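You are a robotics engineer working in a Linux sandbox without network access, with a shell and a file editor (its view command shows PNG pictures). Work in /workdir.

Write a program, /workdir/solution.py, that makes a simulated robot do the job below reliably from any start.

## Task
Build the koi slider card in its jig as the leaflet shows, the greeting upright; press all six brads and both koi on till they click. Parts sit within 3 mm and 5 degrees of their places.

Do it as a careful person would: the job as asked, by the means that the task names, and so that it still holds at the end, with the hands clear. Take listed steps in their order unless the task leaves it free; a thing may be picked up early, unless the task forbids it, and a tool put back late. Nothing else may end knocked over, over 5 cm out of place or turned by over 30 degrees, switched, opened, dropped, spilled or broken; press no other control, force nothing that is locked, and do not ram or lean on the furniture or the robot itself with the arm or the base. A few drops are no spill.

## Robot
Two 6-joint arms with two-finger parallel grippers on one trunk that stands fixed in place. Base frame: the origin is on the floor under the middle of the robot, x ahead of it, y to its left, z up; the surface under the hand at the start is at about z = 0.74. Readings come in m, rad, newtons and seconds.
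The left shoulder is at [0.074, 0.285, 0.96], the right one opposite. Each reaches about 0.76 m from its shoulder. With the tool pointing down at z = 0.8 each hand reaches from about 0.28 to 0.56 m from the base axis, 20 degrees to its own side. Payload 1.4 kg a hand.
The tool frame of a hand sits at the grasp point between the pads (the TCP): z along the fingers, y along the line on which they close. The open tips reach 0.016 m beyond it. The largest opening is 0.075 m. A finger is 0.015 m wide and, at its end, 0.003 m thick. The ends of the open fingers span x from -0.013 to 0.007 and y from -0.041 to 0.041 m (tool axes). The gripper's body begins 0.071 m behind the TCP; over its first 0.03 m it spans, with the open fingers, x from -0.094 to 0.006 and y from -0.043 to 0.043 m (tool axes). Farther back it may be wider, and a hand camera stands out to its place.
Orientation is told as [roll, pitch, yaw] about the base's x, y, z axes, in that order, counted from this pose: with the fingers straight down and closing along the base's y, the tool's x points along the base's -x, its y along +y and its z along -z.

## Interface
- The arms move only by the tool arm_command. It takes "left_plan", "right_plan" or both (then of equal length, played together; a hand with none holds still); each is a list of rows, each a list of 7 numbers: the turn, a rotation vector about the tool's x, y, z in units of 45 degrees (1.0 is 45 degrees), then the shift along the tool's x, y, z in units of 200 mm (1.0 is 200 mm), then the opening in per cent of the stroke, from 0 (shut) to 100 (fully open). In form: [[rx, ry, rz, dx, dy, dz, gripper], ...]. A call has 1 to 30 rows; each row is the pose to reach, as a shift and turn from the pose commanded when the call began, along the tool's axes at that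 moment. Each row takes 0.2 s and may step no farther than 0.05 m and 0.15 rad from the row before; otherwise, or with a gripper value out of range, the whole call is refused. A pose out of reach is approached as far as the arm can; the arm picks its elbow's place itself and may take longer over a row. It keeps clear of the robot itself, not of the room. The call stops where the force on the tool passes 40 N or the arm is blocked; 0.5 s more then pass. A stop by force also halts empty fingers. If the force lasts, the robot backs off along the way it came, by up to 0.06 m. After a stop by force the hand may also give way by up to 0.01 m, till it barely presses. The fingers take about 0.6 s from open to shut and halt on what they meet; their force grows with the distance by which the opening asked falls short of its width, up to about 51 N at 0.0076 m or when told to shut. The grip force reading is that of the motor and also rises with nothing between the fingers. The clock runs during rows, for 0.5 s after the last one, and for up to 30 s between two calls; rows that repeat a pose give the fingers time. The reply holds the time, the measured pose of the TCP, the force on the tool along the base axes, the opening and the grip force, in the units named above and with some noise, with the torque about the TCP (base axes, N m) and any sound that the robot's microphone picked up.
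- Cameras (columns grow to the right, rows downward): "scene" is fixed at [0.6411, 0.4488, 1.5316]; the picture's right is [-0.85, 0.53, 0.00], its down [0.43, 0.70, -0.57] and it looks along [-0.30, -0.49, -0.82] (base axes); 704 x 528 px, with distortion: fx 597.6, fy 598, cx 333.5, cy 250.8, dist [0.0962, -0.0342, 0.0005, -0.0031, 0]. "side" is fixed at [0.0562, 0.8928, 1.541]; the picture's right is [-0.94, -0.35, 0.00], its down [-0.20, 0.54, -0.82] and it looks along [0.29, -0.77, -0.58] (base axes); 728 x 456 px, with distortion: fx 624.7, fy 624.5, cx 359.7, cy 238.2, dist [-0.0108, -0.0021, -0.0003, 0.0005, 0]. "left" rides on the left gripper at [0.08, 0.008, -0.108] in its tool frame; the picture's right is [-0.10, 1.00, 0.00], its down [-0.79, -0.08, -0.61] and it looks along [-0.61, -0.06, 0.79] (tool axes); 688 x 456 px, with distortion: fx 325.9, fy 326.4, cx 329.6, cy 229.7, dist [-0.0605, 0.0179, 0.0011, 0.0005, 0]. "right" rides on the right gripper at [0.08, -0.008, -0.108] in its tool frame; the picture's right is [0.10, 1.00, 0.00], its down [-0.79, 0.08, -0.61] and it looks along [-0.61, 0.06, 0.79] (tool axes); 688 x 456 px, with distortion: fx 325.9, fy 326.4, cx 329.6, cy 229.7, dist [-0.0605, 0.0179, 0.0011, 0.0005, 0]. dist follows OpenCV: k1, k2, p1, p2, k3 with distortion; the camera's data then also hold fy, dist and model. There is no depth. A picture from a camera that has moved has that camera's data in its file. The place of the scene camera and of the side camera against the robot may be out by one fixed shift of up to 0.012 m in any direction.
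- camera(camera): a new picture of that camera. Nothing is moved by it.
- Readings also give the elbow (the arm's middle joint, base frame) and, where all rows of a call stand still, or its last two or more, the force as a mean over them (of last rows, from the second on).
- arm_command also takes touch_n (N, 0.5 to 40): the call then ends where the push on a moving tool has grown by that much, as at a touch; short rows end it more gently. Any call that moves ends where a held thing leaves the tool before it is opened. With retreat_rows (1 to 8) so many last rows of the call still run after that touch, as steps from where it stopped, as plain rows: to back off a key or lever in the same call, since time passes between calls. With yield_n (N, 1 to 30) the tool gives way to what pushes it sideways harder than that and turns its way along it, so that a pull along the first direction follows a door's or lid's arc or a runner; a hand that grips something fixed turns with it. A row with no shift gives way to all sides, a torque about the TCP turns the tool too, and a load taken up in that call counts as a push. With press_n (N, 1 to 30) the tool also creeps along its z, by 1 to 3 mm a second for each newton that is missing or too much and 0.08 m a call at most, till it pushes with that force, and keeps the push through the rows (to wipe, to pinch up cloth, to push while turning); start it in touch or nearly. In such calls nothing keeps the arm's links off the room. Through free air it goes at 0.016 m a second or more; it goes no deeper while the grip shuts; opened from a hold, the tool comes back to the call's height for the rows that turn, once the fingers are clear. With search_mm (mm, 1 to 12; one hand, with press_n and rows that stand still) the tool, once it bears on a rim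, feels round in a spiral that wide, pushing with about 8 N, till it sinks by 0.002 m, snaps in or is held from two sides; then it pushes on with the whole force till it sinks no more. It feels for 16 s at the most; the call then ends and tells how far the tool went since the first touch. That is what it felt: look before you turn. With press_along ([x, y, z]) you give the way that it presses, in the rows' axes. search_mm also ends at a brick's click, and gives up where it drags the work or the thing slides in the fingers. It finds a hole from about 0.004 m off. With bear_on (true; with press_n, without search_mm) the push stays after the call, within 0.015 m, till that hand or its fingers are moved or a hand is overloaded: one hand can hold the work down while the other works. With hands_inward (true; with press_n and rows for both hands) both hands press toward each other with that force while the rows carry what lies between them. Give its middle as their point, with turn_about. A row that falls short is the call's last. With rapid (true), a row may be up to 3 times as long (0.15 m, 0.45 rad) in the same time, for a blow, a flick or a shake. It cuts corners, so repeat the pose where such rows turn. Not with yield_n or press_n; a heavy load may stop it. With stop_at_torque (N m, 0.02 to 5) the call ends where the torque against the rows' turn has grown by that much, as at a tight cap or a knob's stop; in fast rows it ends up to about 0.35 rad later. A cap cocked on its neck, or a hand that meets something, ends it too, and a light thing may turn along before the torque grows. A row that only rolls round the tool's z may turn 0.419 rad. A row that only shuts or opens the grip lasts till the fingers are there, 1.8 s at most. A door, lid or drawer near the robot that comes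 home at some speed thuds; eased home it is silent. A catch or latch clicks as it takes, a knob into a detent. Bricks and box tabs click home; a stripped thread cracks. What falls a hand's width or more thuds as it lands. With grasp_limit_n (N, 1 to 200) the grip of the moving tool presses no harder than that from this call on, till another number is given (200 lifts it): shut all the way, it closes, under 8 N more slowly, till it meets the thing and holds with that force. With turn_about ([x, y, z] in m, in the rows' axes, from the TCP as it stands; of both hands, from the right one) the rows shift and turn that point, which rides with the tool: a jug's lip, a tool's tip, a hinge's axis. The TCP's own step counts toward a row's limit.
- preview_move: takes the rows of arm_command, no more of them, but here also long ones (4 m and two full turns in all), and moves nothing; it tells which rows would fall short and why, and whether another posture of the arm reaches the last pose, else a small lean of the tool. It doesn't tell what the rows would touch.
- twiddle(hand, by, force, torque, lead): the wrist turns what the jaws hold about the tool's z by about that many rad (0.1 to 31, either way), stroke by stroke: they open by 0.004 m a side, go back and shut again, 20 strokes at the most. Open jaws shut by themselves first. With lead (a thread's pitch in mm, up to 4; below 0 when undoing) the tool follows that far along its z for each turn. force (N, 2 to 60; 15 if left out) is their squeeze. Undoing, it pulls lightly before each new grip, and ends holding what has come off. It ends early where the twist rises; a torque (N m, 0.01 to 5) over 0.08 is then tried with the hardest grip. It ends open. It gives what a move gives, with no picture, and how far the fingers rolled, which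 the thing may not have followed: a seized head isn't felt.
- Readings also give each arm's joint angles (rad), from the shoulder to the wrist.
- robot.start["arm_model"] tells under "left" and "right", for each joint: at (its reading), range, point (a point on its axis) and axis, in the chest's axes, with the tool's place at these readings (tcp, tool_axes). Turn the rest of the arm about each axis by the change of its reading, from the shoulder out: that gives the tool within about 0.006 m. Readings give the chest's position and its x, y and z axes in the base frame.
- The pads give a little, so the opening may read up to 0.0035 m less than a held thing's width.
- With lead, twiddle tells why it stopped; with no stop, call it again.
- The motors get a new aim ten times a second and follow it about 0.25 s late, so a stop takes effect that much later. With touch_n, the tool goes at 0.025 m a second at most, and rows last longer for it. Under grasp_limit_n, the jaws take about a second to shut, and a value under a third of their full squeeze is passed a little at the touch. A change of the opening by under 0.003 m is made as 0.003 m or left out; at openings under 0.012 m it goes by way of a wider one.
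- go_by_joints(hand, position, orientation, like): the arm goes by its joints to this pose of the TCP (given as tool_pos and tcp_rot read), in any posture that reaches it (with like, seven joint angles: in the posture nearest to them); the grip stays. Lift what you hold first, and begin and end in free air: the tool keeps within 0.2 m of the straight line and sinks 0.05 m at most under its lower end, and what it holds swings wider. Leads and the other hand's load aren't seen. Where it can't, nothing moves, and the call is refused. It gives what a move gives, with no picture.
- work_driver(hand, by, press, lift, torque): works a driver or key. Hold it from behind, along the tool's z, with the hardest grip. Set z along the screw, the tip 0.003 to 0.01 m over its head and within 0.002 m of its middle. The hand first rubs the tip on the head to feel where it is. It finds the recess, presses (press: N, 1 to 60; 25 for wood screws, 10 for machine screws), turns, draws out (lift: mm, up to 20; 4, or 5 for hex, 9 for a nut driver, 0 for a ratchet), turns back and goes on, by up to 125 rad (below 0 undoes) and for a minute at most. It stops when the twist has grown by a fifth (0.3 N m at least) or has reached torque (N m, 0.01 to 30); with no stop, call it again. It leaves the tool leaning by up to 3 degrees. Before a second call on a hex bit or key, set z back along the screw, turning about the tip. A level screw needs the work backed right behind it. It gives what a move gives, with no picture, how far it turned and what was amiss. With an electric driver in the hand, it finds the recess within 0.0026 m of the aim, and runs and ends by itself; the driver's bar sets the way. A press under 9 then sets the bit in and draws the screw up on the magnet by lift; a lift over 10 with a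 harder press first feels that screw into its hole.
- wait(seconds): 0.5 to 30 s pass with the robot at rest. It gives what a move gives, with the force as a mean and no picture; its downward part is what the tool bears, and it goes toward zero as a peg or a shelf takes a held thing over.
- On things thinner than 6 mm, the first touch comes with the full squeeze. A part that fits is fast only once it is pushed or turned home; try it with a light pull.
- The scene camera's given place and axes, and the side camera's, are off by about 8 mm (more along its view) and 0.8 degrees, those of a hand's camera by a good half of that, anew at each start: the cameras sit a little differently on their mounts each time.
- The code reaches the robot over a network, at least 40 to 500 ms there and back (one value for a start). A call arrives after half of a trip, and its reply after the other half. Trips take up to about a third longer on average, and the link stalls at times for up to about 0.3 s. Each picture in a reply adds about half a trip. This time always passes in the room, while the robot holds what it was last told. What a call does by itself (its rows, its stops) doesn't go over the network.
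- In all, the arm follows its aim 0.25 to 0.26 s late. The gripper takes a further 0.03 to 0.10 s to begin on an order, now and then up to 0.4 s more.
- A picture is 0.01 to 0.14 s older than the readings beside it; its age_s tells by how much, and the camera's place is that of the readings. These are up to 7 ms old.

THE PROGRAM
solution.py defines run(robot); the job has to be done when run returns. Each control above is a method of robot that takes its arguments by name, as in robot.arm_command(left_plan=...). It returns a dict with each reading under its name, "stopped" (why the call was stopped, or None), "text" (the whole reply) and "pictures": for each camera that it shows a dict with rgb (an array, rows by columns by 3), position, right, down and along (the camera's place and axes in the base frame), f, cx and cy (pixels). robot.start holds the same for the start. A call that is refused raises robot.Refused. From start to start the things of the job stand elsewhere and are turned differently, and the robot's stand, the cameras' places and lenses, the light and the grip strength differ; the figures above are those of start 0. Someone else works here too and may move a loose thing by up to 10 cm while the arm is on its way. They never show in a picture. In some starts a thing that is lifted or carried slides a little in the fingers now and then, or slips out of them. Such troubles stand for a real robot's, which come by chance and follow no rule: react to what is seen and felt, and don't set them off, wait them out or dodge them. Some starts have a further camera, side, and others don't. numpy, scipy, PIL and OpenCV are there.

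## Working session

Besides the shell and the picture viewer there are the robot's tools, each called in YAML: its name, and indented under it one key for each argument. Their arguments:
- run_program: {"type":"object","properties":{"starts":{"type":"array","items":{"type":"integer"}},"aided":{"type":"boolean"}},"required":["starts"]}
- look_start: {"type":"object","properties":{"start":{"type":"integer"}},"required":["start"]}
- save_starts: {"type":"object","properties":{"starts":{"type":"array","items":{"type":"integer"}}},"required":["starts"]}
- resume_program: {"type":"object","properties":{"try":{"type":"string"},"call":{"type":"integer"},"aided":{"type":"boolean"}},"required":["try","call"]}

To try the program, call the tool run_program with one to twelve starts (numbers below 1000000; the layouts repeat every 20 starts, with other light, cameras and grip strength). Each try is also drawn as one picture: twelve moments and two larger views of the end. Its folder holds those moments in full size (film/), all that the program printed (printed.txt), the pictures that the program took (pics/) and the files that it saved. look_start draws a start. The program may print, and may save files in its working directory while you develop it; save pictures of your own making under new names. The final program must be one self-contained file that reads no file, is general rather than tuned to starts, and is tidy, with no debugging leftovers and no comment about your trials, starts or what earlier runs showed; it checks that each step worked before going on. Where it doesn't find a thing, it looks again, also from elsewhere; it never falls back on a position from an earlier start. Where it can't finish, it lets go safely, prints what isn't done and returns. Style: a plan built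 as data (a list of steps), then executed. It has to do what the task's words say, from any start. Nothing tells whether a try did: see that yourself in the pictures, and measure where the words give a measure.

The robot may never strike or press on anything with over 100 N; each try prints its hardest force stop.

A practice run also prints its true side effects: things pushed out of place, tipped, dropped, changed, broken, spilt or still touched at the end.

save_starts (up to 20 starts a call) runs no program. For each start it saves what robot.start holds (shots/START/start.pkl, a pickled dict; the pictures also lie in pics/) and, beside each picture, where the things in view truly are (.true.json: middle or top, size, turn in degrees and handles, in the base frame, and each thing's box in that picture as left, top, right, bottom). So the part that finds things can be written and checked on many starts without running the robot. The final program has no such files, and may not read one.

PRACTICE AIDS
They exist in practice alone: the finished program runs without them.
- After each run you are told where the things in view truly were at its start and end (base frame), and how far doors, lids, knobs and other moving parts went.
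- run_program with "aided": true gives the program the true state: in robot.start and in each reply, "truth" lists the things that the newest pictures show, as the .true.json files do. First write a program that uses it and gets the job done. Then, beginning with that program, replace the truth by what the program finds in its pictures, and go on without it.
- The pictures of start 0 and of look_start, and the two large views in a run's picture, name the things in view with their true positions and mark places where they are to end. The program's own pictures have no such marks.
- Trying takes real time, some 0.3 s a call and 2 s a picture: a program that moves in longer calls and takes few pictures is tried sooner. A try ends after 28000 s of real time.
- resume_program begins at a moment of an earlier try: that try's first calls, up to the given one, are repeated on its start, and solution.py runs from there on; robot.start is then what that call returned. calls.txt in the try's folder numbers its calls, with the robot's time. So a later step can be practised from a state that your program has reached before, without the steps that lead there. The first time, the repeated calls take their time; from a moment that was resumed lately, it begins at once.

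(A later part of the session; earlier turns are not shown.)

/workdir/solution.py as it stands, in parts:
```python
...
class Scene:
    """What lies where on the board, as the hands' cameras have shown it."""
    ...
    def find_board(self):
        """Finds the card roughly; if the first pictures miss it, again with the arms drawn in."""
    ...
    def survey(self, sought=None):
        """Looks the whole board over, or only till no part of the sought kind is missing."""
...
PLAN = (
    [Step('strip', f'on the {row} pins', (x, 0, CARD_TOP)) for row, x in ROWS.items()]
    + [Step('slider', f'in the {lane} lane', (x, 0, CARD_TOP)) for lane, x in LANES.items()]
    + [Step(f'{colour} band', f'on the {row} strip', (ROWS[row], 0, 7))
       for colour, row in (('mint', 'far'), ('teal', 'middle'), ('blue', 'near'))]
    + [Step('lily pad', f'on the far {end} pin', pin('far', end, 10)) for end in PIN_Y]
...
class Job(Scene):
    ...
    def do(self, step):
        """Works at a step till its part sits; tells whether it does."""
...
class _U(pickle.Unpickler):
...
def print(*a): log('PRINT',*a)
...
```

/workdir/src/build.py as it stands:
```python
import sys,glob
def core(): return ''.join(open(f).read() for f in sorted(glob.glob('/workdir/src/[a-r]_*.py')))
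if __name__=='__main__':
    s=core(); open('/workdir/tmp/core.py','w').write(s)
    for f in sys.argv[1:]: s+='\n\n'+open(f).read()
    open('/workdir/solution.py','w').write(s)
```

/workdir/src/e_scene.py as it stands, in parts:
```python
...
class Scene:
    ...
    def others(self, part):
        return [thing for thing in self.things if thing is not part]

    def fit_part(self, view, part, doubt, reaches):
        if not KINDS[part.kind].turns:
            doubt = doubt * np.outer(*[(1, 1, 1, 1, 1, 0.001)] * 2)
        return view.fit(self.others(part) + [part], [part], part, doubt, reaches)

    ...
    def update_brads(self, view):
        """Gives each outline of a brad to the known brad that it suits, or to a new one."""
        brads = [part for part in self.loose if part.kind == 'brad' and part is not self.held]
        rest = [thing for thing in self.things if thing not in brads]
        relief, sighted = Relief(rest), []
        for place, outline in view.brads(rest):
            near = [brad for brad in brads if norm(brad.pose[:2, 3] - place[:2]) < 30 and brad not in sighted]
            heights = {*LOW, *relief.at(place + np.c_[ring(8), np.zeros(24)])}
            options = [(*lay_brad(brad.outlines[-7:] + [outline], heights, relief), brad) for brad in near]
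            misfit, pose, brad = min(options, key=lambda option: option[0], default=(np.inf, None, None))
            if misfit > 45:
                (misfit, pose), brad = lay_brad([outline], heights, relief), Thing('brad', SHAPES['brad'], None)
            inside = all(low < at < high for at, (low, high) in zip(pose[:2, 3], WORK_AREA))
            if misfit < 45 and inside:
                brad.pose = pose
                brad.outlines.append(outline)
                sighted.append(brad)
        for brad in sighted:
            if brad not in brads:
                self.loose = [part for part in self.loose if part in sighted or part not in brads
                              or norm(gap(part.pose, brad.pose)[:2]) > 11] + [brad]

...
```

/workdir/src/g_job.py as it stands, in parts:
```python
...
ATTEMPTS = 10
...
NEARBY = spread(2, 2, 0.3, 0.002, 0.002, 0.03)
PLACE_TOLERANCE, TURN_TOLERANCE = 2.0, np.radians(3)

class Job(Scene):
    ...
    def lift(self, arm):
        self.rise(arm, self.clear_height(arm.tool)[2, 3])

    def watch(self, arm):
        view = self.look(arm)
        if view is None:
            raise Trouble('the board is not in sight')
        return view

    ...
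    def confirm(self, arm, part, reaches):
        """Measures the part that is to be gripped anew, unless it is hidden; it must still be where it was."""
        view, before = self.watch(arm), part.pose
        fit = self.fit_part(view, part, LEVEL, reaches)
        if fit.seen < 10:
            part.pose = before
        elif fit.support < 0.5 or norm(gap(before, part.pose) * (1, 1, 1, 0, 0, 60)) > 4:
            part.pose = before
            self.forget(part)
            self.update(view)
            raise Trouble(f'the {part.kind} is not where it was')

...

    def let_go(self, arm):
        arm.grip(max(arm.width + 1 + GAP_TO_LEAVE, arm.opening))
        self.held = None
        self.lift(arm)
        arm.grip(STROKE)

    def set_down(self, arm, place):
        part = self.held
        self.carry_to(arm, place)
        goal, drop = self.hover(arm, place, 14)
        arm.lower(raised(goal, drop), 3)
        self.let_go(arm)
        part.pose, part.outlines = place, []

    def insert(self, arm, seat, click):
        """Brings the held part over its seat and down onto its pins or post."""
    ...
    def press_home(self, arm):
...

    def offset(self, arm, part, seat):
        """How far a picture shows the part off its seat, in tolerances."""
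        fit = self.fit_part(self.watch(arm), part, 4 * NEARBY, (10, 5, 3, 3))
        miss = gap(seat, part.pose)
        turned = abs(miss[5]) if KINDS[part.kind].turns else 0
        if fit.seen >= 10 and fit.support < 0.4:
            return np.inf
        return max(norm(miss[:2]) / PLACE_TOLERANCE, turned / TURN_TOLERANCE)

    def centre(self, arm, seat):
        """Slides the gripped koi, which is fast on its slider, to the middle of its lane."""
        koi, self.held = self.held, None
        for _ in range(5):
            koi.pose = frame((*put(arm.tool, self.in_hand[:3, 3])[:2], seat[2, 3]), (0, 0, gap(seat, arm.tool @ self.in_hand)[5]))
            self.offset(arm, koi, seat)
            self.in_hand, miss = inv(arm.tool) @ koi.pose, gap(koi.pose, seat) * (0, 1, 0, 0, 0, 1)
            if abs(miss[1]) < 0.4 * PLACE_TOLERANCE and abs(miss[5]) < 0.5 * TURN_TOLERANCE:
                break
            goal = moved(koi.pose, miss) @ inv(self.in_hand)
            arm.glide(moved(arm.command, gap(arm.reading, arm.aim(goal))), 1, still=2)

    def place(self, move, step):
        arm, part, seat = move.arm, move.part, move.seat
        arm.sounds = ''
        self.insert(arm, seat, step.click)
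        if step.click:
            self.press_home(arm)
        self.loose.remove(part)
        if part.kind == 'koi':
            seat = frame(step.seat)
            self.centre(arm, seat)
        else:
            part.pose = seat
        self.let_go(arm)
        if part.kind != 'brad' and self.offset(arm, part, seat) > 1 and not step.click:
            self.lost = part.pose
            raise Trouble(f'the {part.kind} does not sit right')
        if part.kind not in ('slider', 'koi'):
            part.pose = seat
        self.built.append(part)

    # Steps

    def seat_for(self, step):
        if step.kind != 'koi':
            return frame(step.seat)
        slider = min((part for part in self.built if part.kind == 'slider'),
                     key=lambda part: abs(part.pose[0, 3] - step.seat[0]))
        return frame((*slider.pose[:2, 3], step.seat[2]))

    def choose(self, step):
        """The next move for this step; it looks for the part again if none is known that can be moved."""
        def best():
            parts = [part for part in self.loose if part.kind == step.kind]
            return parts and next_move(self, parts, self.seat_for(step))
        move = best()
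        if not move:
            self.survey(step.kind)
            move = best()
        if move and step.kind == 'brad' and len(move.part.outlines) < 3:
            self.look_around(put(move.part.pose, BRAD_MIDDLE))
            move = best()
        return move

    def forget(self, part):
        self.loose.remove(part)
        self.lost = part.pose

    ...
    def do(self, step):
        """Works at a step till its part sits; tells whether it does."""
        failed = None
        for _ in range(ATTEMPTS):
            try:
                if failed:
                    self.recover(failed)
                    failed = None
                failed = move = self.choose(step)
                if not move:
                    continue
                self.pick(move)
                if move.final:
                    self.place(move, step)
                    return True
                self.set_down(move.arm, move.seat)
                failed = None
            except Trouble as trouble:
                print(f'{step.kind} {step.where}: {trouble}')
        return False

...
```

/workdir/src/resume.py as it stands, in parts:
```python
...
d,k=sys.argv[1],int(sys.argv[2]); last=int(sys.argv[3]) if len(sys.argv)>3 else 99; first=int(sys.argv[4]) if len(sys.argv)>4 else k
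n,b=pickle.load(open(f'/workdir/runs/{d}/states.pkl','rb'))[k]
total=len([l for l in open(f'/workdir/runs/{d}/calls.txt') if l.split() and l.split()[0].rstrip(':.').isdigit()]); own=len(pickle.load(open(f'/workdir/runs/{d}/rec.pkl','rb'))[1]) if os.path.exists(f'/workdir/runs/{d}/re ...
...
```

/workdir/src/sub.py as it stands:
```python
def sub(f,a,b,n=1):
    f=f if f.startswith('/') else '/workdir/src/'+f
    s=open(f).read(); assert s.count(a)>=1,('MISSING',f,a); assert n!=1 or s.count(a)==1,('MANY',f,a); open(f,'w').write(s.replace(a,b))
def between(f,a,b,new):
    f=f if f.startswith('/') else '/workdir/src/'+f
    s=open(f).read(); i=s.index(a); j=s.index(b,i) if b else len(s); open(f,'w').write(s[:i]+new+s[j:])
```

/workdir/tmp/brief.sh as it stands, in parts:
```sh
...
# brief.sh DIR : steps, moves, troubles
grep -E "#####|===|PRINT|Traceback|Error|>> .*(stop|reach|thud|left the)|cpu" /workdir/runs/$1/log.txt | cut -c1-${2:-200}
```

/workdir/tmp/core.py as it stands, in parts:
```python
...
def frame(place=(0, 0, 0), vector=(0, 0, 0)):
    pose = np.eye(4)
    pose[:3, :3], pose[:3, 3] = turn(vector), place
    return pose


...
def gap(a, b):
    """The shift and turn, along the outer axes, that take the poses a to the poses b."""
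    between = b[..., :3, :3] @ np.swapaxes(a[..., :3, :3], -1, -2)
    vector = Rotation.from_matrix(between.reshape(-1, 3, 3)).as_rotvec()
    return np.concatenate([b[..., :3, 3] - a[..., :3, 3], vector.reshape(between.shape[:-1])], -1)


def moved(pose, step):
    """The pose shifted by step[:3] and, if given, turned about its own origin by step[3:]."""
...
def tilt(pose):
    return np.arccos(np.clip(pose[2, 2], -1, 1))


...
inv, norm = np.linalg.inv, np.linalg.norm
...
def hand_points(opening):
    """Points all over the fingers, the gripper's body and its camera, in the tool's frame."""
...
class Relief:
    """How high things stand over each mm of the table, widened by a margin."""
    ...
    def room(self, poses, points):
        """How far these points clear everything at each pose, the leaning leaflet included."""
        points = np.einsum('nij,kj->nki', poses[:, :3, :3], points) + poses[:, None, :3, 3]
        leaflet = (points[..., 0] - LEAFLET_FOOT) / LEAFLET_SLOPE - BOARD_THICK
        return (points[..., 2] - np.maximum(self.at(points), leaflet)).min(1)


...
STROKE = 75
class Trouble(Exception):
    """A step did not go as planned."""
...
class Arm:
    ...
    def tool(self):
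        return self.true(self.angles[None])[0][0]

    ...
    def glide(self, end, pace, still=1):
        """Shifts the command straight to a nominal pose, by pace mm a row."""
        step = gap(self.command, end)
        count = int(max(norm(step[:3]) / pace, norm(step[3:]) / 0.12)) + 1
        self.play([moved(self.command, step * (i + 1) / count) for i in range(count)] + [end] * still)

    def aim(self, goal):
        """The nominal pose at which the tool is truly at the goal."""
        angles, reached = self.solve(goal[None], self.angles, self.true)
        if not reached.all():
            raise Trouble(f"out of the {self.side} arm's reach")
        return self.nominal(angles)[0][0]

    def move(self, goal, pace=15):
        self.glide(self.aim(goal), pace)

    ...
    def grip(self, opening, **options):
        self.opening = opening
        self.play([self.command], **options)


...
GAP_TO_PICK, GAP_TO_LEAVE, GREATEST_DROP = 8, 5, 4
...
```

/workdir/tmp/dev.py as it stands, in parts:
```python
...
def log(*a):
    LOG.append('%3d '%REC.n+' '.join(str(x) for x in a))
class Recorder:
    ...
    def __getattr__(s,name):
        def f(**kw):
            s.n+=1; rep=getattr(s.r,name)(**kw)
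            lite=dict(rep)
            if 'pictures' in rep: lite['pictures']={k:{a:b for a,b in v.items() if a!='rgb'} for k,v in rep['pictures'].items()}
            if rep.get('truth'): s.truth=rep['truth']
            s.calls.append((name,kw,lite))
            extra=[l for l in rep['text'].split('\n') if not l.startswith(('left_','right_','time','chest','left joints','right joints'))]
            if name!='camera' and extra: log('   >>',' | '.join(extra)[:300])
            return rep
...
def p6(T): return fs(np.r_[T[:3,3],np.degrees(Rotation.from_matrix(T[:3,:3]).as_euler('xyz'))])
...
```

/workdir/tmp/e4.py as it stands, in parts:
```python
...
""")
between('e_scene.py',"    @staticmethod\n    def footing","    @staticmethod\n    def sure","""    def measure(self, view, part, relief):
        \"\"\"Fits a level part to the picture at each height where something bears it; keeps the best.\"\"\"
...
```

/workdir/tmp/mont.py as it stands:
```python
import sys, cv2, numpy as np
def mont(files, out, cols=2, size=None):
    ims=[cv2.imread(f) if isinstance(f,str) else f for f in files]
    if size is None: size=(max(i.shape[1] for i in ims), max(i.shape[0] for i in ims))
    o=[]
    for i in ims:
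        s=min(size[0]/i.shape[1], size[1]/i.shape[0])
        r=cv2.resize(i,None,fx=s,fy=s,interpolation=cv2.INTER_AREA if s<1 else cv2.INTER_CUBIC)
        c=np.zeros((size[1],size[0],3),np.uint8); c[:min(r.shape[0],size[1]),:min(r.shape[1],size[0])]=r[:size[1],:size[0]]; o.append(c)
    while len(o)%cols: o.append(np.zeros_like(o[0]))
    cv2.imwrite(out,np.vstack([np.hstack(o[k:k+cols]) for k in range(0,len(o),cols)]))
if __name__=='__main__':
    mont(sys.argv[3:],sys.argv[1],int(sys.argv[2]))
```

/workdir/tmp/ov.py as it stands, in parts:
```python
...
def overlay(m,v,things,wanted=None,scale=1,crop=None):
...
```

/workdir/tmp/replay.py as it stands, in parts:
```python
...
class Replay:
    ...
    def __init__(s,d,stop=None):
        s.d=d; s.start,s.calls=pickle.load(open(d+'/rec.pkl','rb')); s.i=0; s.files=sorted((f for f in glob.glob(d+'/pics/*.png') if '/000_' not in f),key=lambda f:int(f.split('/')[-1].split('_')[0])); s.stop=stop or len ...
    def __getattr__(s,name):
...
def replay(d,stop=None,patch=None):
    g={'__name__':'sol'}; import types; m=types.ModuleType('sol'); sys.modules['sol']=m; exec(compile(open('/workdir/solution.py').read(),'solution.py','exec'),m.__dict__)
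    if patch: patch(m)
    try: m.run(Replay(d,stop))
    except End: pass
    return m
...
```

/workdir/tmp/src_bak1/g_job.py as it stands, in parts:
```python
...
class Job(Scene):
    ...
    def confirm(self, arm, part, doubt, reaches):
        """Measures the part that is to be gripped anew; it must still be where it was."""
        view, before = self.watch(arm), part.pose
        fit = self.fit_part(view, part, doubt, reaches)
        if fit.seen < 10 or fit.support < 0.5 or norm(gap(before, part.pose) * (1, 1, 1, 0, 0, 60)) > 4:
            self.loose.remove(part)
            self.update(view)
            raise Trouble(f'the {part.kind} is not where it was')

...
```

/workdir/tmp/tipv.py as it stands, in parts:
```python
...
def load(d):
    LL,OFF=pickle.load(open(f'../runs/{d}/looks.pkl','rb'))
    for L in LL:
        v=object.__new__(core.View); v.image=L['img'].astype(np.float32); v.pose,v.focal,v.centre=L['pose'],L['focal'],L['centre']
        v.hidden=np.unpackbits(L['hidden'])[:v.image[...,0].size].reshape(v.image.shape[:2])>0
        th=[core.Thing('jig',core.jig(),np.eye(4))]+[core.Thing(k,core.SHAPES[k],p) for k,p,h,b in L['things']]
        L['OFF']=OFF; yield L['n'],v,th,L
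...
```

```bash
cd /workdir/tmp && sed -i "s/'left joints','right joints'/'left joints','right joints','head pan'/" dev.py && cat > rp.py <<'EOF'
"""rp(dir, step, stop): replay from the saved state of a step with the run's own or the present solution."""
import glob,pickle,cv2,sys,types,io,os
from replay import Replay,End
def rp(d,step,stop=None,patch=None,src=None):
    d='/workdir/runs/'+d
    m=types.ModuleType('sol'); sys.modules['sol']=m; exec(compile(open(src or '/workdir/solution.py').read(),'solution.py','exec'),m.__dict__)
    if patch: patch(m)
    R=Replay(d,stop); m.REC=m.Recorder(R)
    try:
        if step<0: m.S=m.Job(m.REC); m.S.find_board(); m.S.survey(); step=0
        else:
            n,b=pickle.load(open(d+'/states.pkl','rb'))[step]
            R.files=R.files[sum(len(r.get('pictures',{})) for _,_,r in R.calls[:n]):]; R.i=m.REC.n=n
            m.S,m.OFF=m._U(io.BytesIO(b)).load()
        for st in m.PLAN[step:]:
            if not m.S.do(st): break
    except End: pass
    return m
def show(m,name='m1.png',view=None,wanted=None,zoom=None,scale=2):
    from ov import overlay
    return overlay(None,view,m.S.things,wanted or m.S.things,scale,zoom)
EOF
ls ../runs/028_start14; cat ov.py; cat > t1.py <<'EOF'
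from rp import *
def patch(m):
    f=m.Scene.look
    def g(s,a): m.V=f(s,a); return m.V
    m.Scene.look=g
m=rp('028_start14',16,750,patch)
for p in m.S.loose: print(p.kind,m.p6(p.pose),len(p.outlines))
print(m.S.held, [len(a.failures) for a in m.S.arms])
EOF
python3 t1.py
```

```text
calls.txt
film
film.png
log.txt
pics
printed.txt
rec.pkl
solution.py
states.pkl
from replay import *
import numpy as np
from mont import mont
def overlay(m,v,things,wanted=None,scale=1,crop=None):
    im=v.image.clip(0,255).astype(np.uint8)[...,::-1].copy(); im[v.hidden]=im[v.hidden]*0.6+np.array([50,0,0])
    im=cv2.resize(im,None,fx=scale,fy=scale,interpolation=cv2.INTER_CUBIC)
    pts,nr,ci,co=v.edges(things,things if wanted is None else wanted)
    if len(pts):
        px=v.project(pts); o=v.seek(px,nr,ci,co,3)
        for p,e in zip(px,o):
            x,y=((p+0.5)*scale-0.5).round().astype(int); c=(0,255,0) if abs(e)<1.2 else (0,0,255); im[max(y,0):y+1+(scale>1),max(x,0):x+1+(scale>1)]=c
    if crop is not None:
        c=((v.project(crop[0])+0.5)*scale).astype(int); r=int(crop[1]*scale); im=cv2.copyMakeBorder(im,r,r,r,r,0); c=np.clip(c,0,np.array(im.shape[1::-1])-2*r); im=im[c[1]:c[1]+2*r,c[0]:c[0]+2*r]
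    return im
def grab(d,calls,scale=1,crop=None,stop=None):
    """overlay of each look as it stands when the next call is made"""
    out={}
    def patch(m):
        op=m.Arm.picture; state={}
        def pic(self):
            v=op(self); state['v']=v; state['n']=m.REC.n; return v
        m.Arm.picture=pic
        og=m.Recorder.__getattr__
        def ga(s,name):
            if state.get('n') in calls and state['n'] not in out:
                v=state['v']; im=overlay(m,v,m.S.things,None,scale,crop(m) if crop else None); cv2.putText(im,str(state['n']),(5,20),0,0.7,(0,255,255),2); out[state['n']]=im
            return og(s,name)
        m.Recorder.__getattr__=ga
    m=replay(d,stop or max(calls)+1,patch); return m,[out[c] for c in calls if c in out]
if __name__=='__main__':
    m,ims=grab('../runs/'+sys.argv[1],eval(sys.argv[2])); mont(ims,'m1.png',2)
koi [-90.2 -290.7 8 0 0 0.7] 0
koi [-90.1 -190.3 8 0 0 0.2] 0
brad [-72.2 140.8 0 0 0 0] 2
brad [-72.1 140.7 0 0 0 0] 2
None [0, 1]
```

```bash
cd /workdir/src && cat > /tmp/e.py <<'EOF'
from sub import *
sub('e_scene.py','''            if misfit < 45 and inside:
''','''            if misfit < 45 and inside and all(norm(gap(other.pose, pose)[:2]) > 9 for other in sighted):
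''')
sub('g_job.py','''        if fit.seen < 10:
            part.pose = before
''','''        if fit.seen < 10 or fit.support < 0.5 and tilt(before) > 0.2:
            part.pose = before
''')
sub('g_job.py','"""Measures the part that is to be gripped anew, unless it is hidden; it must still be where it was."""','"""Measures the part that is to be gripped anew; it must still be where it was.\n\n        A hidden part, or a tipped brad that glares, is left to the grip to confirm.\n        """')
between('g_job.py','    def let_go','    def set_down','''    def let_go(self, arm):
        """Opens the fingers as wide as there is room for, and lifts them off."""
        around, openings = Relief(self.others(self.held), 2), arm.width + 1 + GAP_TO_LEAVE + np.arange(0, 21, 4)
        free = np.cumprod([around.room(arm.tool[None], hand_points(opening))[0] > 1 for opening in openings[1:]])
        arm.grip(min(openings[free.sum()], STROKE))
        self.held = None
        self.lift(arm)
        arm.grip(STROKE)

''')
between('g_job.py','    def offset','    # Steps','''    def centre(self, arm, seat):
        """Slides the gripped koi, which is fast on its slider, to the middle of its lane."""
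        koi = self.held
        for _ in range(5):
            view, miss = self.watch(arm), gap(seat, koi.pose)
            koi.pose = moved(seat, miss * (1, 1, 0, 0, 0, 1))
            self.fit_part(view, koi, NEARBY, (8, 4, 3, 3))
            self.in_hand, miss = inv(arm.tool) @ koi.pose, gap(koi.pose, seat) * (0, 1, 0, 0, 0, 1)
            if abs(miss[1]) < 0.4 * PLACE_TOLERANCE and abs(miss[5]) < 0.5 * TURN_TOLERANCE:
                break
            goal = moved(koi.pose, miss) @ inv(self.in_hand)
            arm.glide(moved(arm.command, gap(arm.reading, arm.aim(goal))), 1, still=2)

    def sits(self, arm, part, seat):
        """Whether a picture shows the released part at its seat. Pins leave a part either there or far off."""
        pinned, part.pose = part.kind not in ('slider', 'koi'), seat
        fit = self.fit_part(self.watch(arm), part, NEARBY, (4, 3) if pinned else (10, 5, 3, 3))
        miss = gap(seat, part.pose)
        if pinned or fit.seen < 10:
            part.pose = seat
        if fit.seen >= 10 and fit.support < 0.45:
            self.forget(part)
            return False
        return pinned or norm(miss[:2]) < PLACE_TOLERANCE and abs(miss[5]) < TURN_TOLERANCE

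    def place(self, move, step):
        arm, part, seat = move.arm, move.part, move.seat
        arm.sounds = ''
        self.insert(arm, seat, step.click)
        if step.click:
            self.press_home(arm)
        if part.kind == 'koi':
            seat = frame(step.seat)
            self.centre(arm, seat)
        self.let_go(arm)
        if part.kind == 'brad':
            part.pose = seat
        elif not self.sits(arm, part, seat) and not step.click:
            raise Trouble(f'the {part.kind} does not sit right')
        self.loose = [thing for thing in self.loose if thing is not part]
        self.built.append(part)

''')
sub('g_job.py','''        failed = None
        for _ in range(ATTEMPTS):
''','''        failed, searches = None, 0
        for _ in range(ATTEMPTS):
''')
sub('g_job.py','''                if not move:
                    continue
''','''                if not move:
                    searches += 1
                    if searches == 2:
                        break
                    continue
''')
sub('g_job.py','PLACE_TOLERANCE, TURN_TOLERANCE = 2.0','PLACE_TOLERANCE, TURN_TOLERANCE = 2.2')
EOF
PYTHONPATH=. python3 /tmp/e.py && python3 build.py ../tmp/dev.py ../tmp/x_job.py && cd ../tmp && cat > prof.py <<'EOF'
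from rp import *
import cProfile,pstats
p=cProfile.Profile(); p.enable()
m=rp('028_start11',-1,160)
p.disable(); pstats.Stats(p).sort_stats('cumtime').print_stats(32)
EOF
python3 prof.py | cut -c1-130 | tail -38
```

```text
   Ordered by: cumulative time
   List reduced from 2031 to 32 due to restriction <32>

   ncalls  tottime  percall  cumtime  percall filename:lineno(function)
        1    0.001    0.001   50.703   50.703 /workdir/tmp/rp.py:4(rp)
    310/4    0.002    0.000   48.931   12.233 solution.py:1632(g)
        2    0.001    0.000   28.270   14.135 solution.py:1066(survey)
       19    0.006    0.000   23.603    1.242 solution.py:977(update)
        3    0.000    0.000   21.746    7.249 solution.py:1527(do)
       46    0.014    0.000   19.352    0.421 solution.py:1016(discover)
       46    0.318    0.007   16.914    0.368 solution.py:489(spot)
        3    0.000    0.000   15.368    5.123 solution.py:1494(choose)
        4    0.000    0.000   14.256    3.564 solution.py:1496(best)
        3    0.000    0.000   14.256    4.752 solution.py:1647(next_move)
        3    0.000    0.000   14.253    4.751 solution.py:1257(next_move)
        4    0.000    0.000   14.159    3.540 solution.py:1214(carry)
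        4    0.013    0.003   14.158    3.540 solution.py:1188(choose_move)
     2262   13.860    0.006   13.860    0.006 {filter2D}
      334    0.037    0.000   11.986    0.036 solution.py:1167(release_costs)
     1299    1.038    0.001   11.833    0.009 solution.py:624(solve)
      409    0.044    0.000   10.153    0.025 solution.py:1145(posture_costs)
      452    0.034    0.000    9.953    0.022 solution.py:647(postures)
     8518    0.755    0.000    9.147    0.001 solution.py:609(modelled)
      321    0.318    0.001    8.807    0.027 solution.py:388(fit)
       38    0.006    0.000    7.986    0.210 solution.py:907(look)
     5896    0.045    0.000    7.312    0.001 solution.py:620(true)
    18932    3.530    0.000    7.201    0.000 solution.py:597(nominal)
     1140    0.577    0.001    6.717    0.006 solution.py:331(edges)
     1319    0.519    0.000    5.641    0.004 solution.py:307(draw)
      265    0.002    0.000    5.620    0.021 solution.py:941(fit_part)
      140    0.013    0.000    4.980    0.036 solution.py:946(measure)
       17    0.000    0.000    3.820    0.225 solution.py:1324(watch)
        3    0.000    0.000    3.448    1.149 solution.py:1468(place)
        3    0.000    0.000    2.930    0.977 solution.py:1347(pick)
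        3    0.000    0.000    2.751    0.917 solution.py:1417(insert)
    14777    1.022    0.000    2.721    0.000 solution.py:31(gap)
```

run_program:
  starts: [0,1,2,4,5,7,9,11]
  aided: true

```text
start 0: the program ran to its end; ended at 1389 s after 857 calls; force stops 1, the hardest at 40 N; side effects: sc mint is still touched; picture: runs/029_start0/film.png
truly, at the start (base frame, m): black spacer strip middle [0.559, -0.3, 0.761], turned -90.0 degrees; black spacer strip middle [0.511, -0.3, 0.761], turned -90.0 degrees; black spacer strip middle [0.463, -0.3, 0.761], turned -90.0 degrees; mint green inked band middle [0.472, 0.19, 0.76], turned -90.0 degrees; teal inked band middle [0.397, 0.19, 0.76], turned -90.0 degrees; blue inked band middle [0.547, 0.19, 0.76], turned -90.0 degrees; greeting banner middle [0.327, 0.19, 0.76], turned -90.0 degrees; lily pad middle [0.327, -0.245, 0.76], turned -90.0 degrees; white slider middle [0.383, -0.036, 0.755], turned -130.0 degrees; lily pad middle [0.327, -0.345, 0.76], turned -90.0 degrees; white slider middle [0.382, 0.015, 0.755], turned 57.0 degrees; orange koi middle [0.397, -0.242, 0.761], turned -90.0 degrees; orange koi middle [0.397, -0.342, 0.761], turned -90.0 degrees; gold brad middle [0.39, -0.174, 0.754], turned -125.0 degrees; gold brad middle [0.598, 0.039, 0.745], turned -145.0 degrees; gold brad middle [0.313, -0.137, 0.754], turned -117.0 degrees
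truly, at the end (base frame, m): black spacer strip middle [0.442, -0.056, 0.754], turned -90.0 degrees; black spacer strip middle [0.531, -0.055, 0.754], turned -90.0 degrees; black spacer strip middle [0.486, -0.055, 0.754], turned -90.0 degrees; mint green inked band middle [0.53, -0.055, 0.758], turned -90.0 degrees; teal inked band middle [0.486, -0.055, 0.757], turned -90.0 degrees; blue inked band middle [0.442, -0.056, 0.757], turned -90.0 degrees; greeting banner middle [0.442, -0.055, 0.76], turned -90.0 degrees; lily pad middle [0.53, 0.019, 0.761], turned -90.0 degrees; white slider middle [0.508, -0.056, 0.758], turned -38.0 degrees; lily pad middle [0.531, -0.129, 0.761], turned -88.0 degrees; white slider middle [0.464, -0.056, 0.758], turned -33.0 degrees; gold brad middle [0.487, 0.018, 0.765], turned -125.0 degrees; gold brad middle [0.598, 0.039, 0.745], turned -145.0 degrees; gold brad middle [0.531, 0.018, 0.768], turned -87.0 degrees; gold brad middle [0.268, -0.054, 0.745], turned -143.0 degrees; gold brad middle [0.53, -0.13, 0.768], turned -63.0 degrees

start 1: the program ran to its end; ended at 630 s after 434 calls; force stops 0; side effects: none; picture: runs/029_start1/film.png
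truly, at the start (base frame, m): black spacer strip middle [0.559, -0.15, 0.761], turned -90.0 degrees; black spacer strip middle [0.511, -0.15, 0.761], turned -90.0 degrees; black spacer strip middle [0.463, -0.15, 0.761], turned -90.0 degrees; mint green inked band middle [0.472, 0.34, 0.76], turned -90.0 degrees; teal inked band middle [0.397, 0.34, 0.76], turned -90.0 degrees; blue inked band middle [0.547, 0.34, 0.76], turned -90.0 degrees; greeting banner middle [0.327, 0.34, 0.76], turned -90.0 degrees; lily pad middle [0.327, -0.095, 0.76], turned -90.0 degrees; white slider middle [0.437, 0.221, 0.755], turned -16.0 degrees; lily pad middle [0.327, -0.195, 0.76], turned -90.0 degrees; white slider middle [0.373, 0.09, 0.755], turned 66.0 degrees; orange koi middle [0.397, -0.092, 0.761], turned -90.0 degrees; orange koi middle [0.397, -0.192, 0.761], turned -90.0 degrees; gold brad middle [0.288, 0.333, 0.754], turned 72.0 degrees; gold brad middle [0.381, 0.017, 0.754], turned -43.0 degrees; gold brad middle [0.579, 0.181, 0.754], turned -36.0 degrees
truly, at the end (base frame, m): black spacer strip middle [0.443, 0.095, 0.754], turned -90.0 degrees; black spacer strip middle [0.487, 0.095, 0.754], turned -90.0 degrees; mint green inked band middle [0.531, 0.095, 0.757], turned -91.0 degrees; teal inked band middle [0.487, 0.095, 0.757], turned -90.0 degrees; blue inked band middle [0.444, 0.095, 0.757], turned -90.0 degrees; greeting banner middle [0.327, 0.34, 0.76], turned -90.0 degrees; lily pad middle [0.531, 0.169, 0.76], turned -89.0 degrees; white slider middle [0.465, 0.095, 0.758], turned -34.0 degrees; lily pad middle [0.327, -0.195, 0.76], turned -90.0 degrees; white slider middle [0.508, 0.096, 0.758], turned 19.0 degrees; orange koi middle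 [0.397, -0.092, 0.761], turned -90.0 degrees; orange koi middle [0.397, -0.192, 0.761], turned -90.0 degrees; gold brad middle [0.288, 0.333, 0.754], turned 72.0 degrees; gold brad middle [0.381, 0.017, 0.754], turned -43.0 degrees; gold brad middle [0.579, 0.181, 0.754], turned -36.0 degrees; gold brad middle [0.453, -0.027, 0.754], turned 111.0 degrees

start 2: the program ran to its end; ended at 242 s after 88 calls; force stops 0; side effects: none; picture: runs/029_start2/film.png
truly, at the start (base frame, m): black spacer strip middle [0.459, -0.3, 0.761], turned -90.0 degrees; black spacer strip middle [0.411, -0.3, 0.761], turned -90.0 degrees; black spacer strip middle [0.363, -0.3, 0.761], turned -90.0 degrees; mint green inked band middle [0.372, 0.19, 0.76], turned -90.0 degrees; teal inked band middle [0.297, 0.19, 0.76], turned -90.0 degrees; blue inked band middle [0.447, 0.19, 0.76], turned -90.0 degrees; greeting banner middle [0.227, 0.19, 0.76], turned -90.0 degrees; lily pad middle [0.227, -0.245, 0.76], turned -90.0 degrees; white slider middle [0.27, 0.017, 0.755], turned 124.0 degrees; lily pad middle [0.227, -0.345, 0.76], turned -90.0 degrees; white slider middle [0.27, -0.095, 0.755], turned -90.0 degrees; orange koi middle [0.297, -0.242, 0.761], turned -90.0 degrees; orange koi middle [0.297, -0.342, 0.761], turned -90.0 degrees; gold brad middle [0.169, -0.03, 0.745], turned -104.0 degrees; gold brad middle [0.182, -0.296, 0.754], turned -109.0 degrees; gold brad middle [0.221, -0.101, 0.754], turned 60.0 degrees
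truly, at the end (base frame, m): black spacer strip middle [0.459, -0.3, 0.761], turned -90.0 degrees; black spacer strip middle [0.411, -0.3, 0.761], turned -90.0 degrees; black spacer strip middle [0.431, -0.054, 0.754], turned -90.0 degrees; mint green inked band middle [0.372, 0.19, 0.76], turned -90.0 degrees; teal inked band middle [0.297, 0.19, 0.76], turned -90.0 degrees; blue inked band middle [0.447, 0.19, 0.76], turned -90.0 degrees; greeting banner middle [0.227, 0.19, 0.76], turned -90.0 degrees; lily pad middle [0.227, -0.245, 0.76], turned -90.0 degrees; white slider middle [0.27, 0.017, 0.755], turned 124.0 degrees; lily pad middle [0.227, -0.345, 0.76], turned -90.0 degrees; white slider middle [0.27, -0.095, 0.755], turned -90.0 degrees; orange koi middle [0.297, -0.242, 0.761], turned -90.0 degrees; orange koi middle [0.297, -0.342, 0.761], turned -90.0 degrees; gold brad middle [0.169, -0.03, 0.745], turned -104.0 degrees; gold brad middle [0.182, -0.296, 0.754], turned -109.0 degrees; gold brad middle [0.221, -0.101, 0.754], turned 60.0 degrees

start 4: the program ran to its end; ended at 2332 s after 1603 calls; force stops 0; side effects: none; picture: runs/029_start4/film.png
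truly, at the start (base frame, m): black spacer strip middle [0.609, -0.25, 0.761], turned -90.0 degrees; black spacer strip middle [0.561, -0.25, 0.761], turned -90.0 degrees; black spacer strip middle [0.513, -0.25, 0.761], turned -90.0 degrees; mint green inked band middle [0.522, 0.24, 0.76], turned -90.0 degrees; teal inked band middle [0.447, 0.24, 0.76], turned -90.0 degrees; blue inked band middle [0.597, 0.24, 0.76], turned -90.0 degrees; greeting banner middle [0.377, 0.24, 0.76], turned -90.0 degrees; lily pad middle [0.377, -0.195, 0.76], turned -90.0 degrees; white slider middle [0.417, 0.092, 0.755], turned -78.0 degrees; lily pad middle [0.377, -0.295, 0.76], turned -90.0 degrees; white slider middle [0.42, -0.045, 0.755], turned -90.0 degrees; orange koi middle [0.447, -0.192, 0.761], turned -90.0 degrees; orange koi middle [0.447, -0.292, 0.761], turned -90.0 degrees; gold brad middle [0.341, 0.33, 0.754], turned -94.0 degrees; gold brad middle [0.475, -0.141, 0.754], turned -89.0 degrees; gold brad middle [0.61, 0.124, 0.754], turned 113.0 degrees
truly, at the end (base frame, m): black spacer strip middle [0.493, -0.006, 0.754], turned -90.0 degrees; black spacer strip middle [0.582, -0.006, 0.754], turned -90.0 degrees; black spacer strip middle [0.537, -0.005, 0.754], turned -90.0 degrees; mint green inked band middle [0.582, -0.006, 0.757], turned -90.0 degrees; teal inked band middle [0.537, -0.006, 0.757], turned -90.0 degrees; blue inked band middle [0.493, -0.006, 0.757], turned -90.0 degrees; greeting banner middle [0.494, -0.006, 0.76], turned -90.0 degrees; lily pad middle [0.582, 0.069, 0.76], turned -89.0 degrees; white slider middle [0.515, -0.006, 0.758], turned 133.0 degrees; lily pad middle [0.582, -0.079, 0.76], turned -93.0 degrees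; white slider middle [0.559, -0.024, 0.758], turned -59.0 degrees; orange koi middle [0.56, -0.001, 0.762], turned -102.0 degrees; orange koi middle [0.447, -0.293, 0.761], turned -90.0 degrees; gold brad middle [0.537, 0.069, 0.765], turned 131.0 degrees; gold brad middle [0.581, -0.079, 0.768], turned -88.0 degrees; gold brad middle [0.493, 0.068, 0.768], turned -36.0 degrees

start 5: the program ran to its end; ended at 2006 s after 1426 calls; force stops 0; side effects: none; picture: runs/029_start5/film.png
truly, at the start (base frame, m): black spacer strip middle [0.559, -0.25, 0.761], turned -90.0 degrees; black spacer strip middle [0.511, -0.25, 0.761], turned -90.0 degrees; black spacer strip middle [0.463, -0.25, 0.761], turned -90.0 degrees; mint green inked band middle [0.472, 0.24, 0.76], turned -90.0 degrees; teal inked band middle [0.397, 0.24, 0.76], turned -90.0 degrees; blue inked band middle [0.547, 0.24, 0.76], turned -90.0 degrees; greeting banner middle [0.327, 0.24, 0.76], turned -90.0 degrees; lily pad middle [0.327, -0.195, 0.76], turned -90.0 degrees; white slider middle [0.434, 0.119, 0.755], turned 15.0 degrees; lily pad middle [0.327, -0.295, 0.76], turned -90.0 degrees; white slider middle [0.387, -0.009, 0.755], turned 152.0 degrees; orange koi middle [0.397, -0.192, 0.761], turned -90.0 degrees; orange koi middle [0.397, -0.292, 0.761], turned -90.0 degrees; gold brad middle [0.351, 0.081, 0.754], turned 116.0 degrees; gold brad middle [0.521, 0.12, 0.754], turned 100.0 degrees; gold brad middle [0.386, -0.107, 0.754], turned 65.0 degrees
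truly, at the end (base frame, m): black spacer strip middle [0.443, -0.005, 0.754], turned -90.0 degrees; black spacer strip middle [0.532, -0.006, 0.754], turned -90.0 degrees; black spacer strip middle [0.488, -0.005, 0.754], turned -90.0 degrees; mint green inked band middle [0.532, -0.006, 0.757], turned -90.0 degrees; teal inked band middle [0.486, -0.006, 0.757], turned -90.0 degrees; blue inked band middle [0.443, -0.005, 0.757], turned -90.0 degrees; greeting banner middle [0.444, -0.006, 0.76], turned -90.0 degrees; lily pad middle [0.532, 0.069, 0.76], turned -91.0 degrees; white slider middle [0.465, -0.007, 0.758], turned 120.0 degrees; lily pad middle [0.532, -0.08, 0.76], turned -87.0 degrees; white slider middle [0.511, -0.02, 0.758], turned 164.0 degrees; orange koi middle [0.387, -0.184, 0.759], turned -94.0 degrees; orange koi middle [0.509, 0.0, 0.762], turned -92.0 degrees; gold brad middle [0.487, 0.069, 0.765], turned -154.0 degrees; gold brad middle [0.531, 0.069, 0.768], turned 85.0 degrees; gold brad middle [0.531, -0.079, 0.768], turned 113.0 degrees

start 7: the program ran to its end; ended at 357 s after 207 calls; force stops 0; side effects: none; picture: runs/029_start7/film.png
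truly, at the start (base frame, m): black spacer strip middle [0.559, -0.25, 0.761], turned -90.0 degrees; black spacer strip middle [0.511, -0.25, 0.761], turned -90.0 degrees; black spacer strip middle [0.463, -0.25, 0.761], turned -90.0 degrees; mint green inked band middle [0.472, 0.24, 0.76], turned -90.0 degrees; teal inked band middle [0.397, 0.24, 0.76], turned -90.0 degrees; blue inked band middle [0.547, 0.24, 0.76], turned -90.0 degrees; greeting banner middle [0.327, 0.24, 0.76], turned -90.0 degrees; lily pad middle [0.327, -0.195, 0.76], turned -90.0 degrees; white slider middle [0.376, -0.004, 0.755], turned -80.0 degrees; lily pad middle [0.327, -0.295, 0.76], turned -90.0 degrees; white slider middle [0.371, 0.116, 0.755], turned 54.0 degrees; orange koi middle [0.397, -0.192, 0.761], turned -90.0 degrees; orange koi middle [0.397, -0.292, 0.761], turned -90.0 degrees; gold brad middle [0.26, 0.156, 0.745], turned 17.0 degrees; gold brad middle [0.265, -0.024, 0.745], turned 124.0 degrees; gold brad middle [0.268, 0.365, 0.745], turned 74.0 degrees
truly, at the end (base frame, m): black spacer strip middle [0.443, -0.004, 0.754], turned -90.0 degrees; black spacer strip middle [0.53, -0.004, 0.754], turned -90.0 degrees; black spacer strip middle [0.486, -0.005, 0.754], turned -90.0 degrees; mint green inked band middle [0.472, 0.24, 0.76], turned -90.0 degrees; teal inked band middle [0.397, 0.24, 0.76], turned -90.0 degrees; blue inked band middle [0.547, 0.24, 0.76], turned -90.0 degrees; greeting banner middle [0.327, 0.24, 0.76], turned -90.0 degrees; lily pad middle [0.327, -0.195, 0.76], turned -90.0 degrees; white slider middle [0.505, -0.008, 0.759], turned -58.0 degrees; lily pad middle [0.327, -0.295, 0.76], turned -90.0 degrees; white slider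 middle [0.371, 0.116, 0.755], turned 54.0 degrees; orange koi middle [0.397, -0.192, 0.761], turned -90.0 degrees; orange koi middle [0.397, -0.292, 0.761], turned -90.0 degrees; gold brad middle [0.26, 0.156, 0.745], turned 17.0 degrees; gold brad middle [0.265, -0.024, 0.745], turned 124.0 degrees; gold brad middle [0.268, 0.365, 0.745], turned 74.0 degrees

start 9: the program ran to its end; ended at 800 s after 463 calls; force stops 0; side effects: none; picture: runs/029_start9/film.png
truly, at the start (base frame, m): black spacer strip middle [0.609, -0.1, 0.761], turned -90.0 degrees; black spacer strip middle [0.561, -0.1, 0.761], turned -90.0 degrees; black spacer strip middle [0.513, -0.1, 0.761], turned -90.0 degrees; mint green inked band middle [0.522, 0.39, 0.76], turned -90.0 degrees; teal inked band middle [0.447, 0.39, 0.76], turned -90.0 degrees; blue inked band middle [0.597, 0.39, 0.76], turned -90.0 degrees; greeting banner middle [0.377, 0.39, 0.76], turned -90.0 degrees; lily pad middle [0.377, -0.045, 0.76], turned -90.0 degrees; white slider middle [0.437, 0.223, 0.755], turned 17.0 degrees; lily pad middle [0.377, -0.145, 0.76], turned -90.0 degrees; white slider middle [0.42, 0.105, 0.755], turned -90.0 degrees; orange koi middle [0.447, -0.042, 0.761], turned -90.0 degrees; orange koi middle [0.447, -0.142, 0.761], turned -90.0 degrees; gold brad middle [0.318, 0.266, 0.749], turned 120.0 degrees; gold brad middle [0.379, 0.175, 0.754], turned 165.0 degrees; gold brad middle [0.33, -0.071, 0.754], turned -134.0 degrees
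truly, at the end (base frame, m): black spacer strip middle [0.494, 0.145, 0.754], turned -90.0 degrees; black spacer strip middle [0.538, 0.145, 0.754], turned -90.0 degrees; black spacer strip middle [0.581, 0.145, 0.754], turned -90.0 degrees; mint green inked band middle [0.581, 0.145, 0.757], turned -90.0 degrees; teal inked band middle [0.537, 0.145, 0.757], turned -90.0 degrees; blue inked band middle [0.493, 0.145, 0.757], turned -90.0 degrees; greeting banner middle [0.377, 0.39, 0.76], turned -90.0 degrees; lily pad middle [0.583, 0.221, 0.768], turned -87.0 degrees; white slider middle [0.561, 0.144, 0.758], turned 124.0 degrees; lily pad middle [0.377, -0.145, 0.76], turned -90.0 degrees; white slider middle [0.516, 0.145, 0.758], turned -29.0 degrees; orange koi middle [0.447, -0.042, 0.761], turned -90.0 degrees; orange koi middle [0.447, -0.142, 0.761], turned -90.0 degrees; gold brad middle [0.318, 0.267, 0.748], turned 121.0 degrees; gold brad middle [0.379, 0.175, 0.754], turned 165.0 degrees; gold brad middle [0.33, -0.071, 0.754], turned -134.0 degrees

start 11: the program ran to its end; ended at 1601 s after 971 calls; force stops 0; side effects: none; picture: runs/029_start11/film.png
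truly, at the start (base frame, m): black spacer strip middle [0.609, -0.3, 0.761], turned -90.0 degrees; black spacer strip middle [0.561, -0.3, 0.761], turned -90.0 degrees; black spacer strip middle [0.513, -0.3, 0.761], turned -90.0 degrees; mint green inked band middle [0.522, 0.19, 0.76], turned -90.0 degrees; teal inked band middle [0.447, 0.19, 0.76], turned -90.0 degrees; blue inked band middle [0.597, 0.19, 0.76], turned -90.0 degrees; greeting banner middle [0.377, 0.19, 0.76], turned -90.0 degrees; lily pad middle [0.377, -0.245, 0.76], turned -90.0 degrees; white slider middle [0.42, -0.015, 0.755], turned -90.0 degrees; lily pad middle [0.377, -0.345, 0.76], turned -90.0 degrees; white slider middle [0.423, -0.125, 0.755], turned 96.0 degrees; orange koi middle [0.447, -0.242, 0.761], turned -90.0 degrees; orange koi middle [0.447, -0.342, 0.761], turned -90.0 degrees; gold brad middle [0.364, 0.031, 0.754], turned 139.0 degrees; gold brad middle [0.369, -0.198, 0.754], turned 54.0 degrees; gold brad middle [0.329, 0.06, 0.754], turned 67.0 degrees
truly, at the end (base frame, m): black spacer strip middle [0.493, -0.056, 0.754], turned -90.0 degrees; black spacer strip middle [0.538, -0.056, 0.754], turned -90.0 degrees; black spacer strip middle [0.582, -0.055, 0.754], turned -90.0 degrees; mint green inked band middle [0.581, -0.055, 0.757], turned -90.0 degrees; teal inked band middle [0.537, -0.056, 0.757], turned -90.0 degrees; blue inked band middle [0.492, -0.056, 0.757], turned -90.0 degrees; greeting banner middle [0.493, -0.056, 0.76], turned -90.0 degrees; lily pad middle [0.581, 0.019, 0.76], turned -95.0 degrees; white slider middle [0.514, -0.056, 0.758], turned 160.0 degrees; lily pad middle [0.581, -0.129, 0.76], turned -91.0 degrees; white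 slider middle [0.559, -0.056, 0.758], turned 36.0 degrees; orange koi middle [0.559, -0.053, 0.764], turned -91.0 degrees; orange koi middle [0.514, -0.053, 0.764], turned -94.0 degrees; gold brad middle [0.581, 0.019, 0.768], turned 154.0 degrees; gold brad middle [0.537, -0.129, 0.765], turned 159.0 degrees; gold brad middle [0.537, 0.019, 0.765], turned -76.0 degrees
```

```bash
cd /workdir/runs; cat > ../tmp/tr.sh <<'EOF'
#!/bin/bash
# tr.sh RUN : troubles of all starts of a run
for d in /workdir/runs/$1_start*; do echo "-- $(basename $d) $(grep -c 'not done' $d/log.txt) left; $(tail -1 $d/log.txt)"; grep -E "PRINT|Traceback|Error|no move" $d/log.txt | grep -v "not done" | sed 's/PRINT //; s/the commanded pose.*//; s/(stopped in row//; s/ was stopped//' | uniq -f1 | cut -c1-${2:-130} | head -${3:-14}; done
EOF
chmod +x ../tmp/tr.sh; ../tmp/tr.sh 029
```

```text
-- 029_start0 4 left; 857 cpu 179 real 1021
585 brad on the middle left pin: the right arm  4 (right hand): the arm was blocked (hand on something outside); 
656 brad on the middle left pin: the right arm  4 (right hand): the force on the tool passed its limit at 40 N (the readings are f
761 brad on the near left pin: the brad is not where it was
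850 brad on the near left pin: the right arm (out of reach)
853 brad on the near left pin: the right arm  5 (right hand): the arm was blocked (hand on something outside); 
854 brad on the near left pin: the right arm  6 (right hand): the arm was blocked (hand on something outside); 
855 brad on the near left pin: the right arm  4 (right hand): the arm was blocked (hand on something outside); 
857 the right arm  3 (right hand): the arm was blocked; 
-- 029_start1 10 left; 434 cpu 84 real 446
291 teal band on the middle strip: the left arm  3 (left hand): the held thing left the tool; 
406 lily pad on the far right pin: the left arm (out of reach)
434 the left arm (out of reach)
-- 029_start11 0 left; 971 cpu 162 real 1303
610 brad on the middle left pin: the left arm  4 (left hand): the arm was blocked (hand on something outside); 
761 brad on the near left pin: the right arm  4 (right hand): the arm was blocked (hand on something outside); 
793 brad on the near left pin: something is in the way beside the brad
-- 029_start2 18 left;  88 cpu 101 real 284
 82 === no move strip
-- 029_start4 2 left; 1603 cpu 202 real 1690
498 brad on the far left pin: something is in the way beside the brad
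569 brad on the far right pin: something is in the way beside the brad
701 brad on the near left pin: the brad is not where it was
760 brad on the near left pin: the brad does not click
955 koi on the far slider: the right arm  4 (right hand): the arm was blocked; 
978 koi on the far slider: the koi is not where it was
1160 koi on the far slider: the koi does not go on
1312 koi on the far slider: the left arm  4 (left hand): the arm was blocked; 
1422 koi on the far slider: the left arm  4 (left hand): the arm was blocked (hand on something outside); 
1480 koi on the far slider: the left arm  5 (left hand): the arm was blocked; 
1541 koi on the far slider: the right arm  4 (right hand): the arm was blocked (hand on something outside); 
1592 koi on the far slider: the right arm  6 (right hand): the arm was blocked; 
-- 029_start5 2 left; 1426 cpu 182 real 1478
480 brad on the far right pin: the brad is not where it was
969 koi on the far slider: the koi does not go on
1031 koi on the far slider: the right arm  4 (right hand): the arm was blocked; 
1092 koi on the far slider: the left arm  3 (left hand): the arm was blocked; 
1147 koi on the far slider: the right arm  4 (right hand): the arm was blocked; 
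1168 koi on the far slider: the koi is not where it was
1218 koi on the far slider: the right arm  4 (right hand): the arm was blocked; 
1364 koi on the far slider: the left arm  4 (left hand): the arm was blocked (hand on something outside); 
1416 koi on the far slider: the left arm  4 (left hand): the arm was blocked; 
-- 029_start7 16 left; 207 cpu 61 real 295
198 slider in the far lane: the slider does not sit right
201 === no move slider
-- 029_start9 11 left; 463 cpu 114 real 551
228 slider in the far lane: the slider is not where it was
447 lily pad on the far left pin: the lily pad does not sit right
458 === no move lily pad
```

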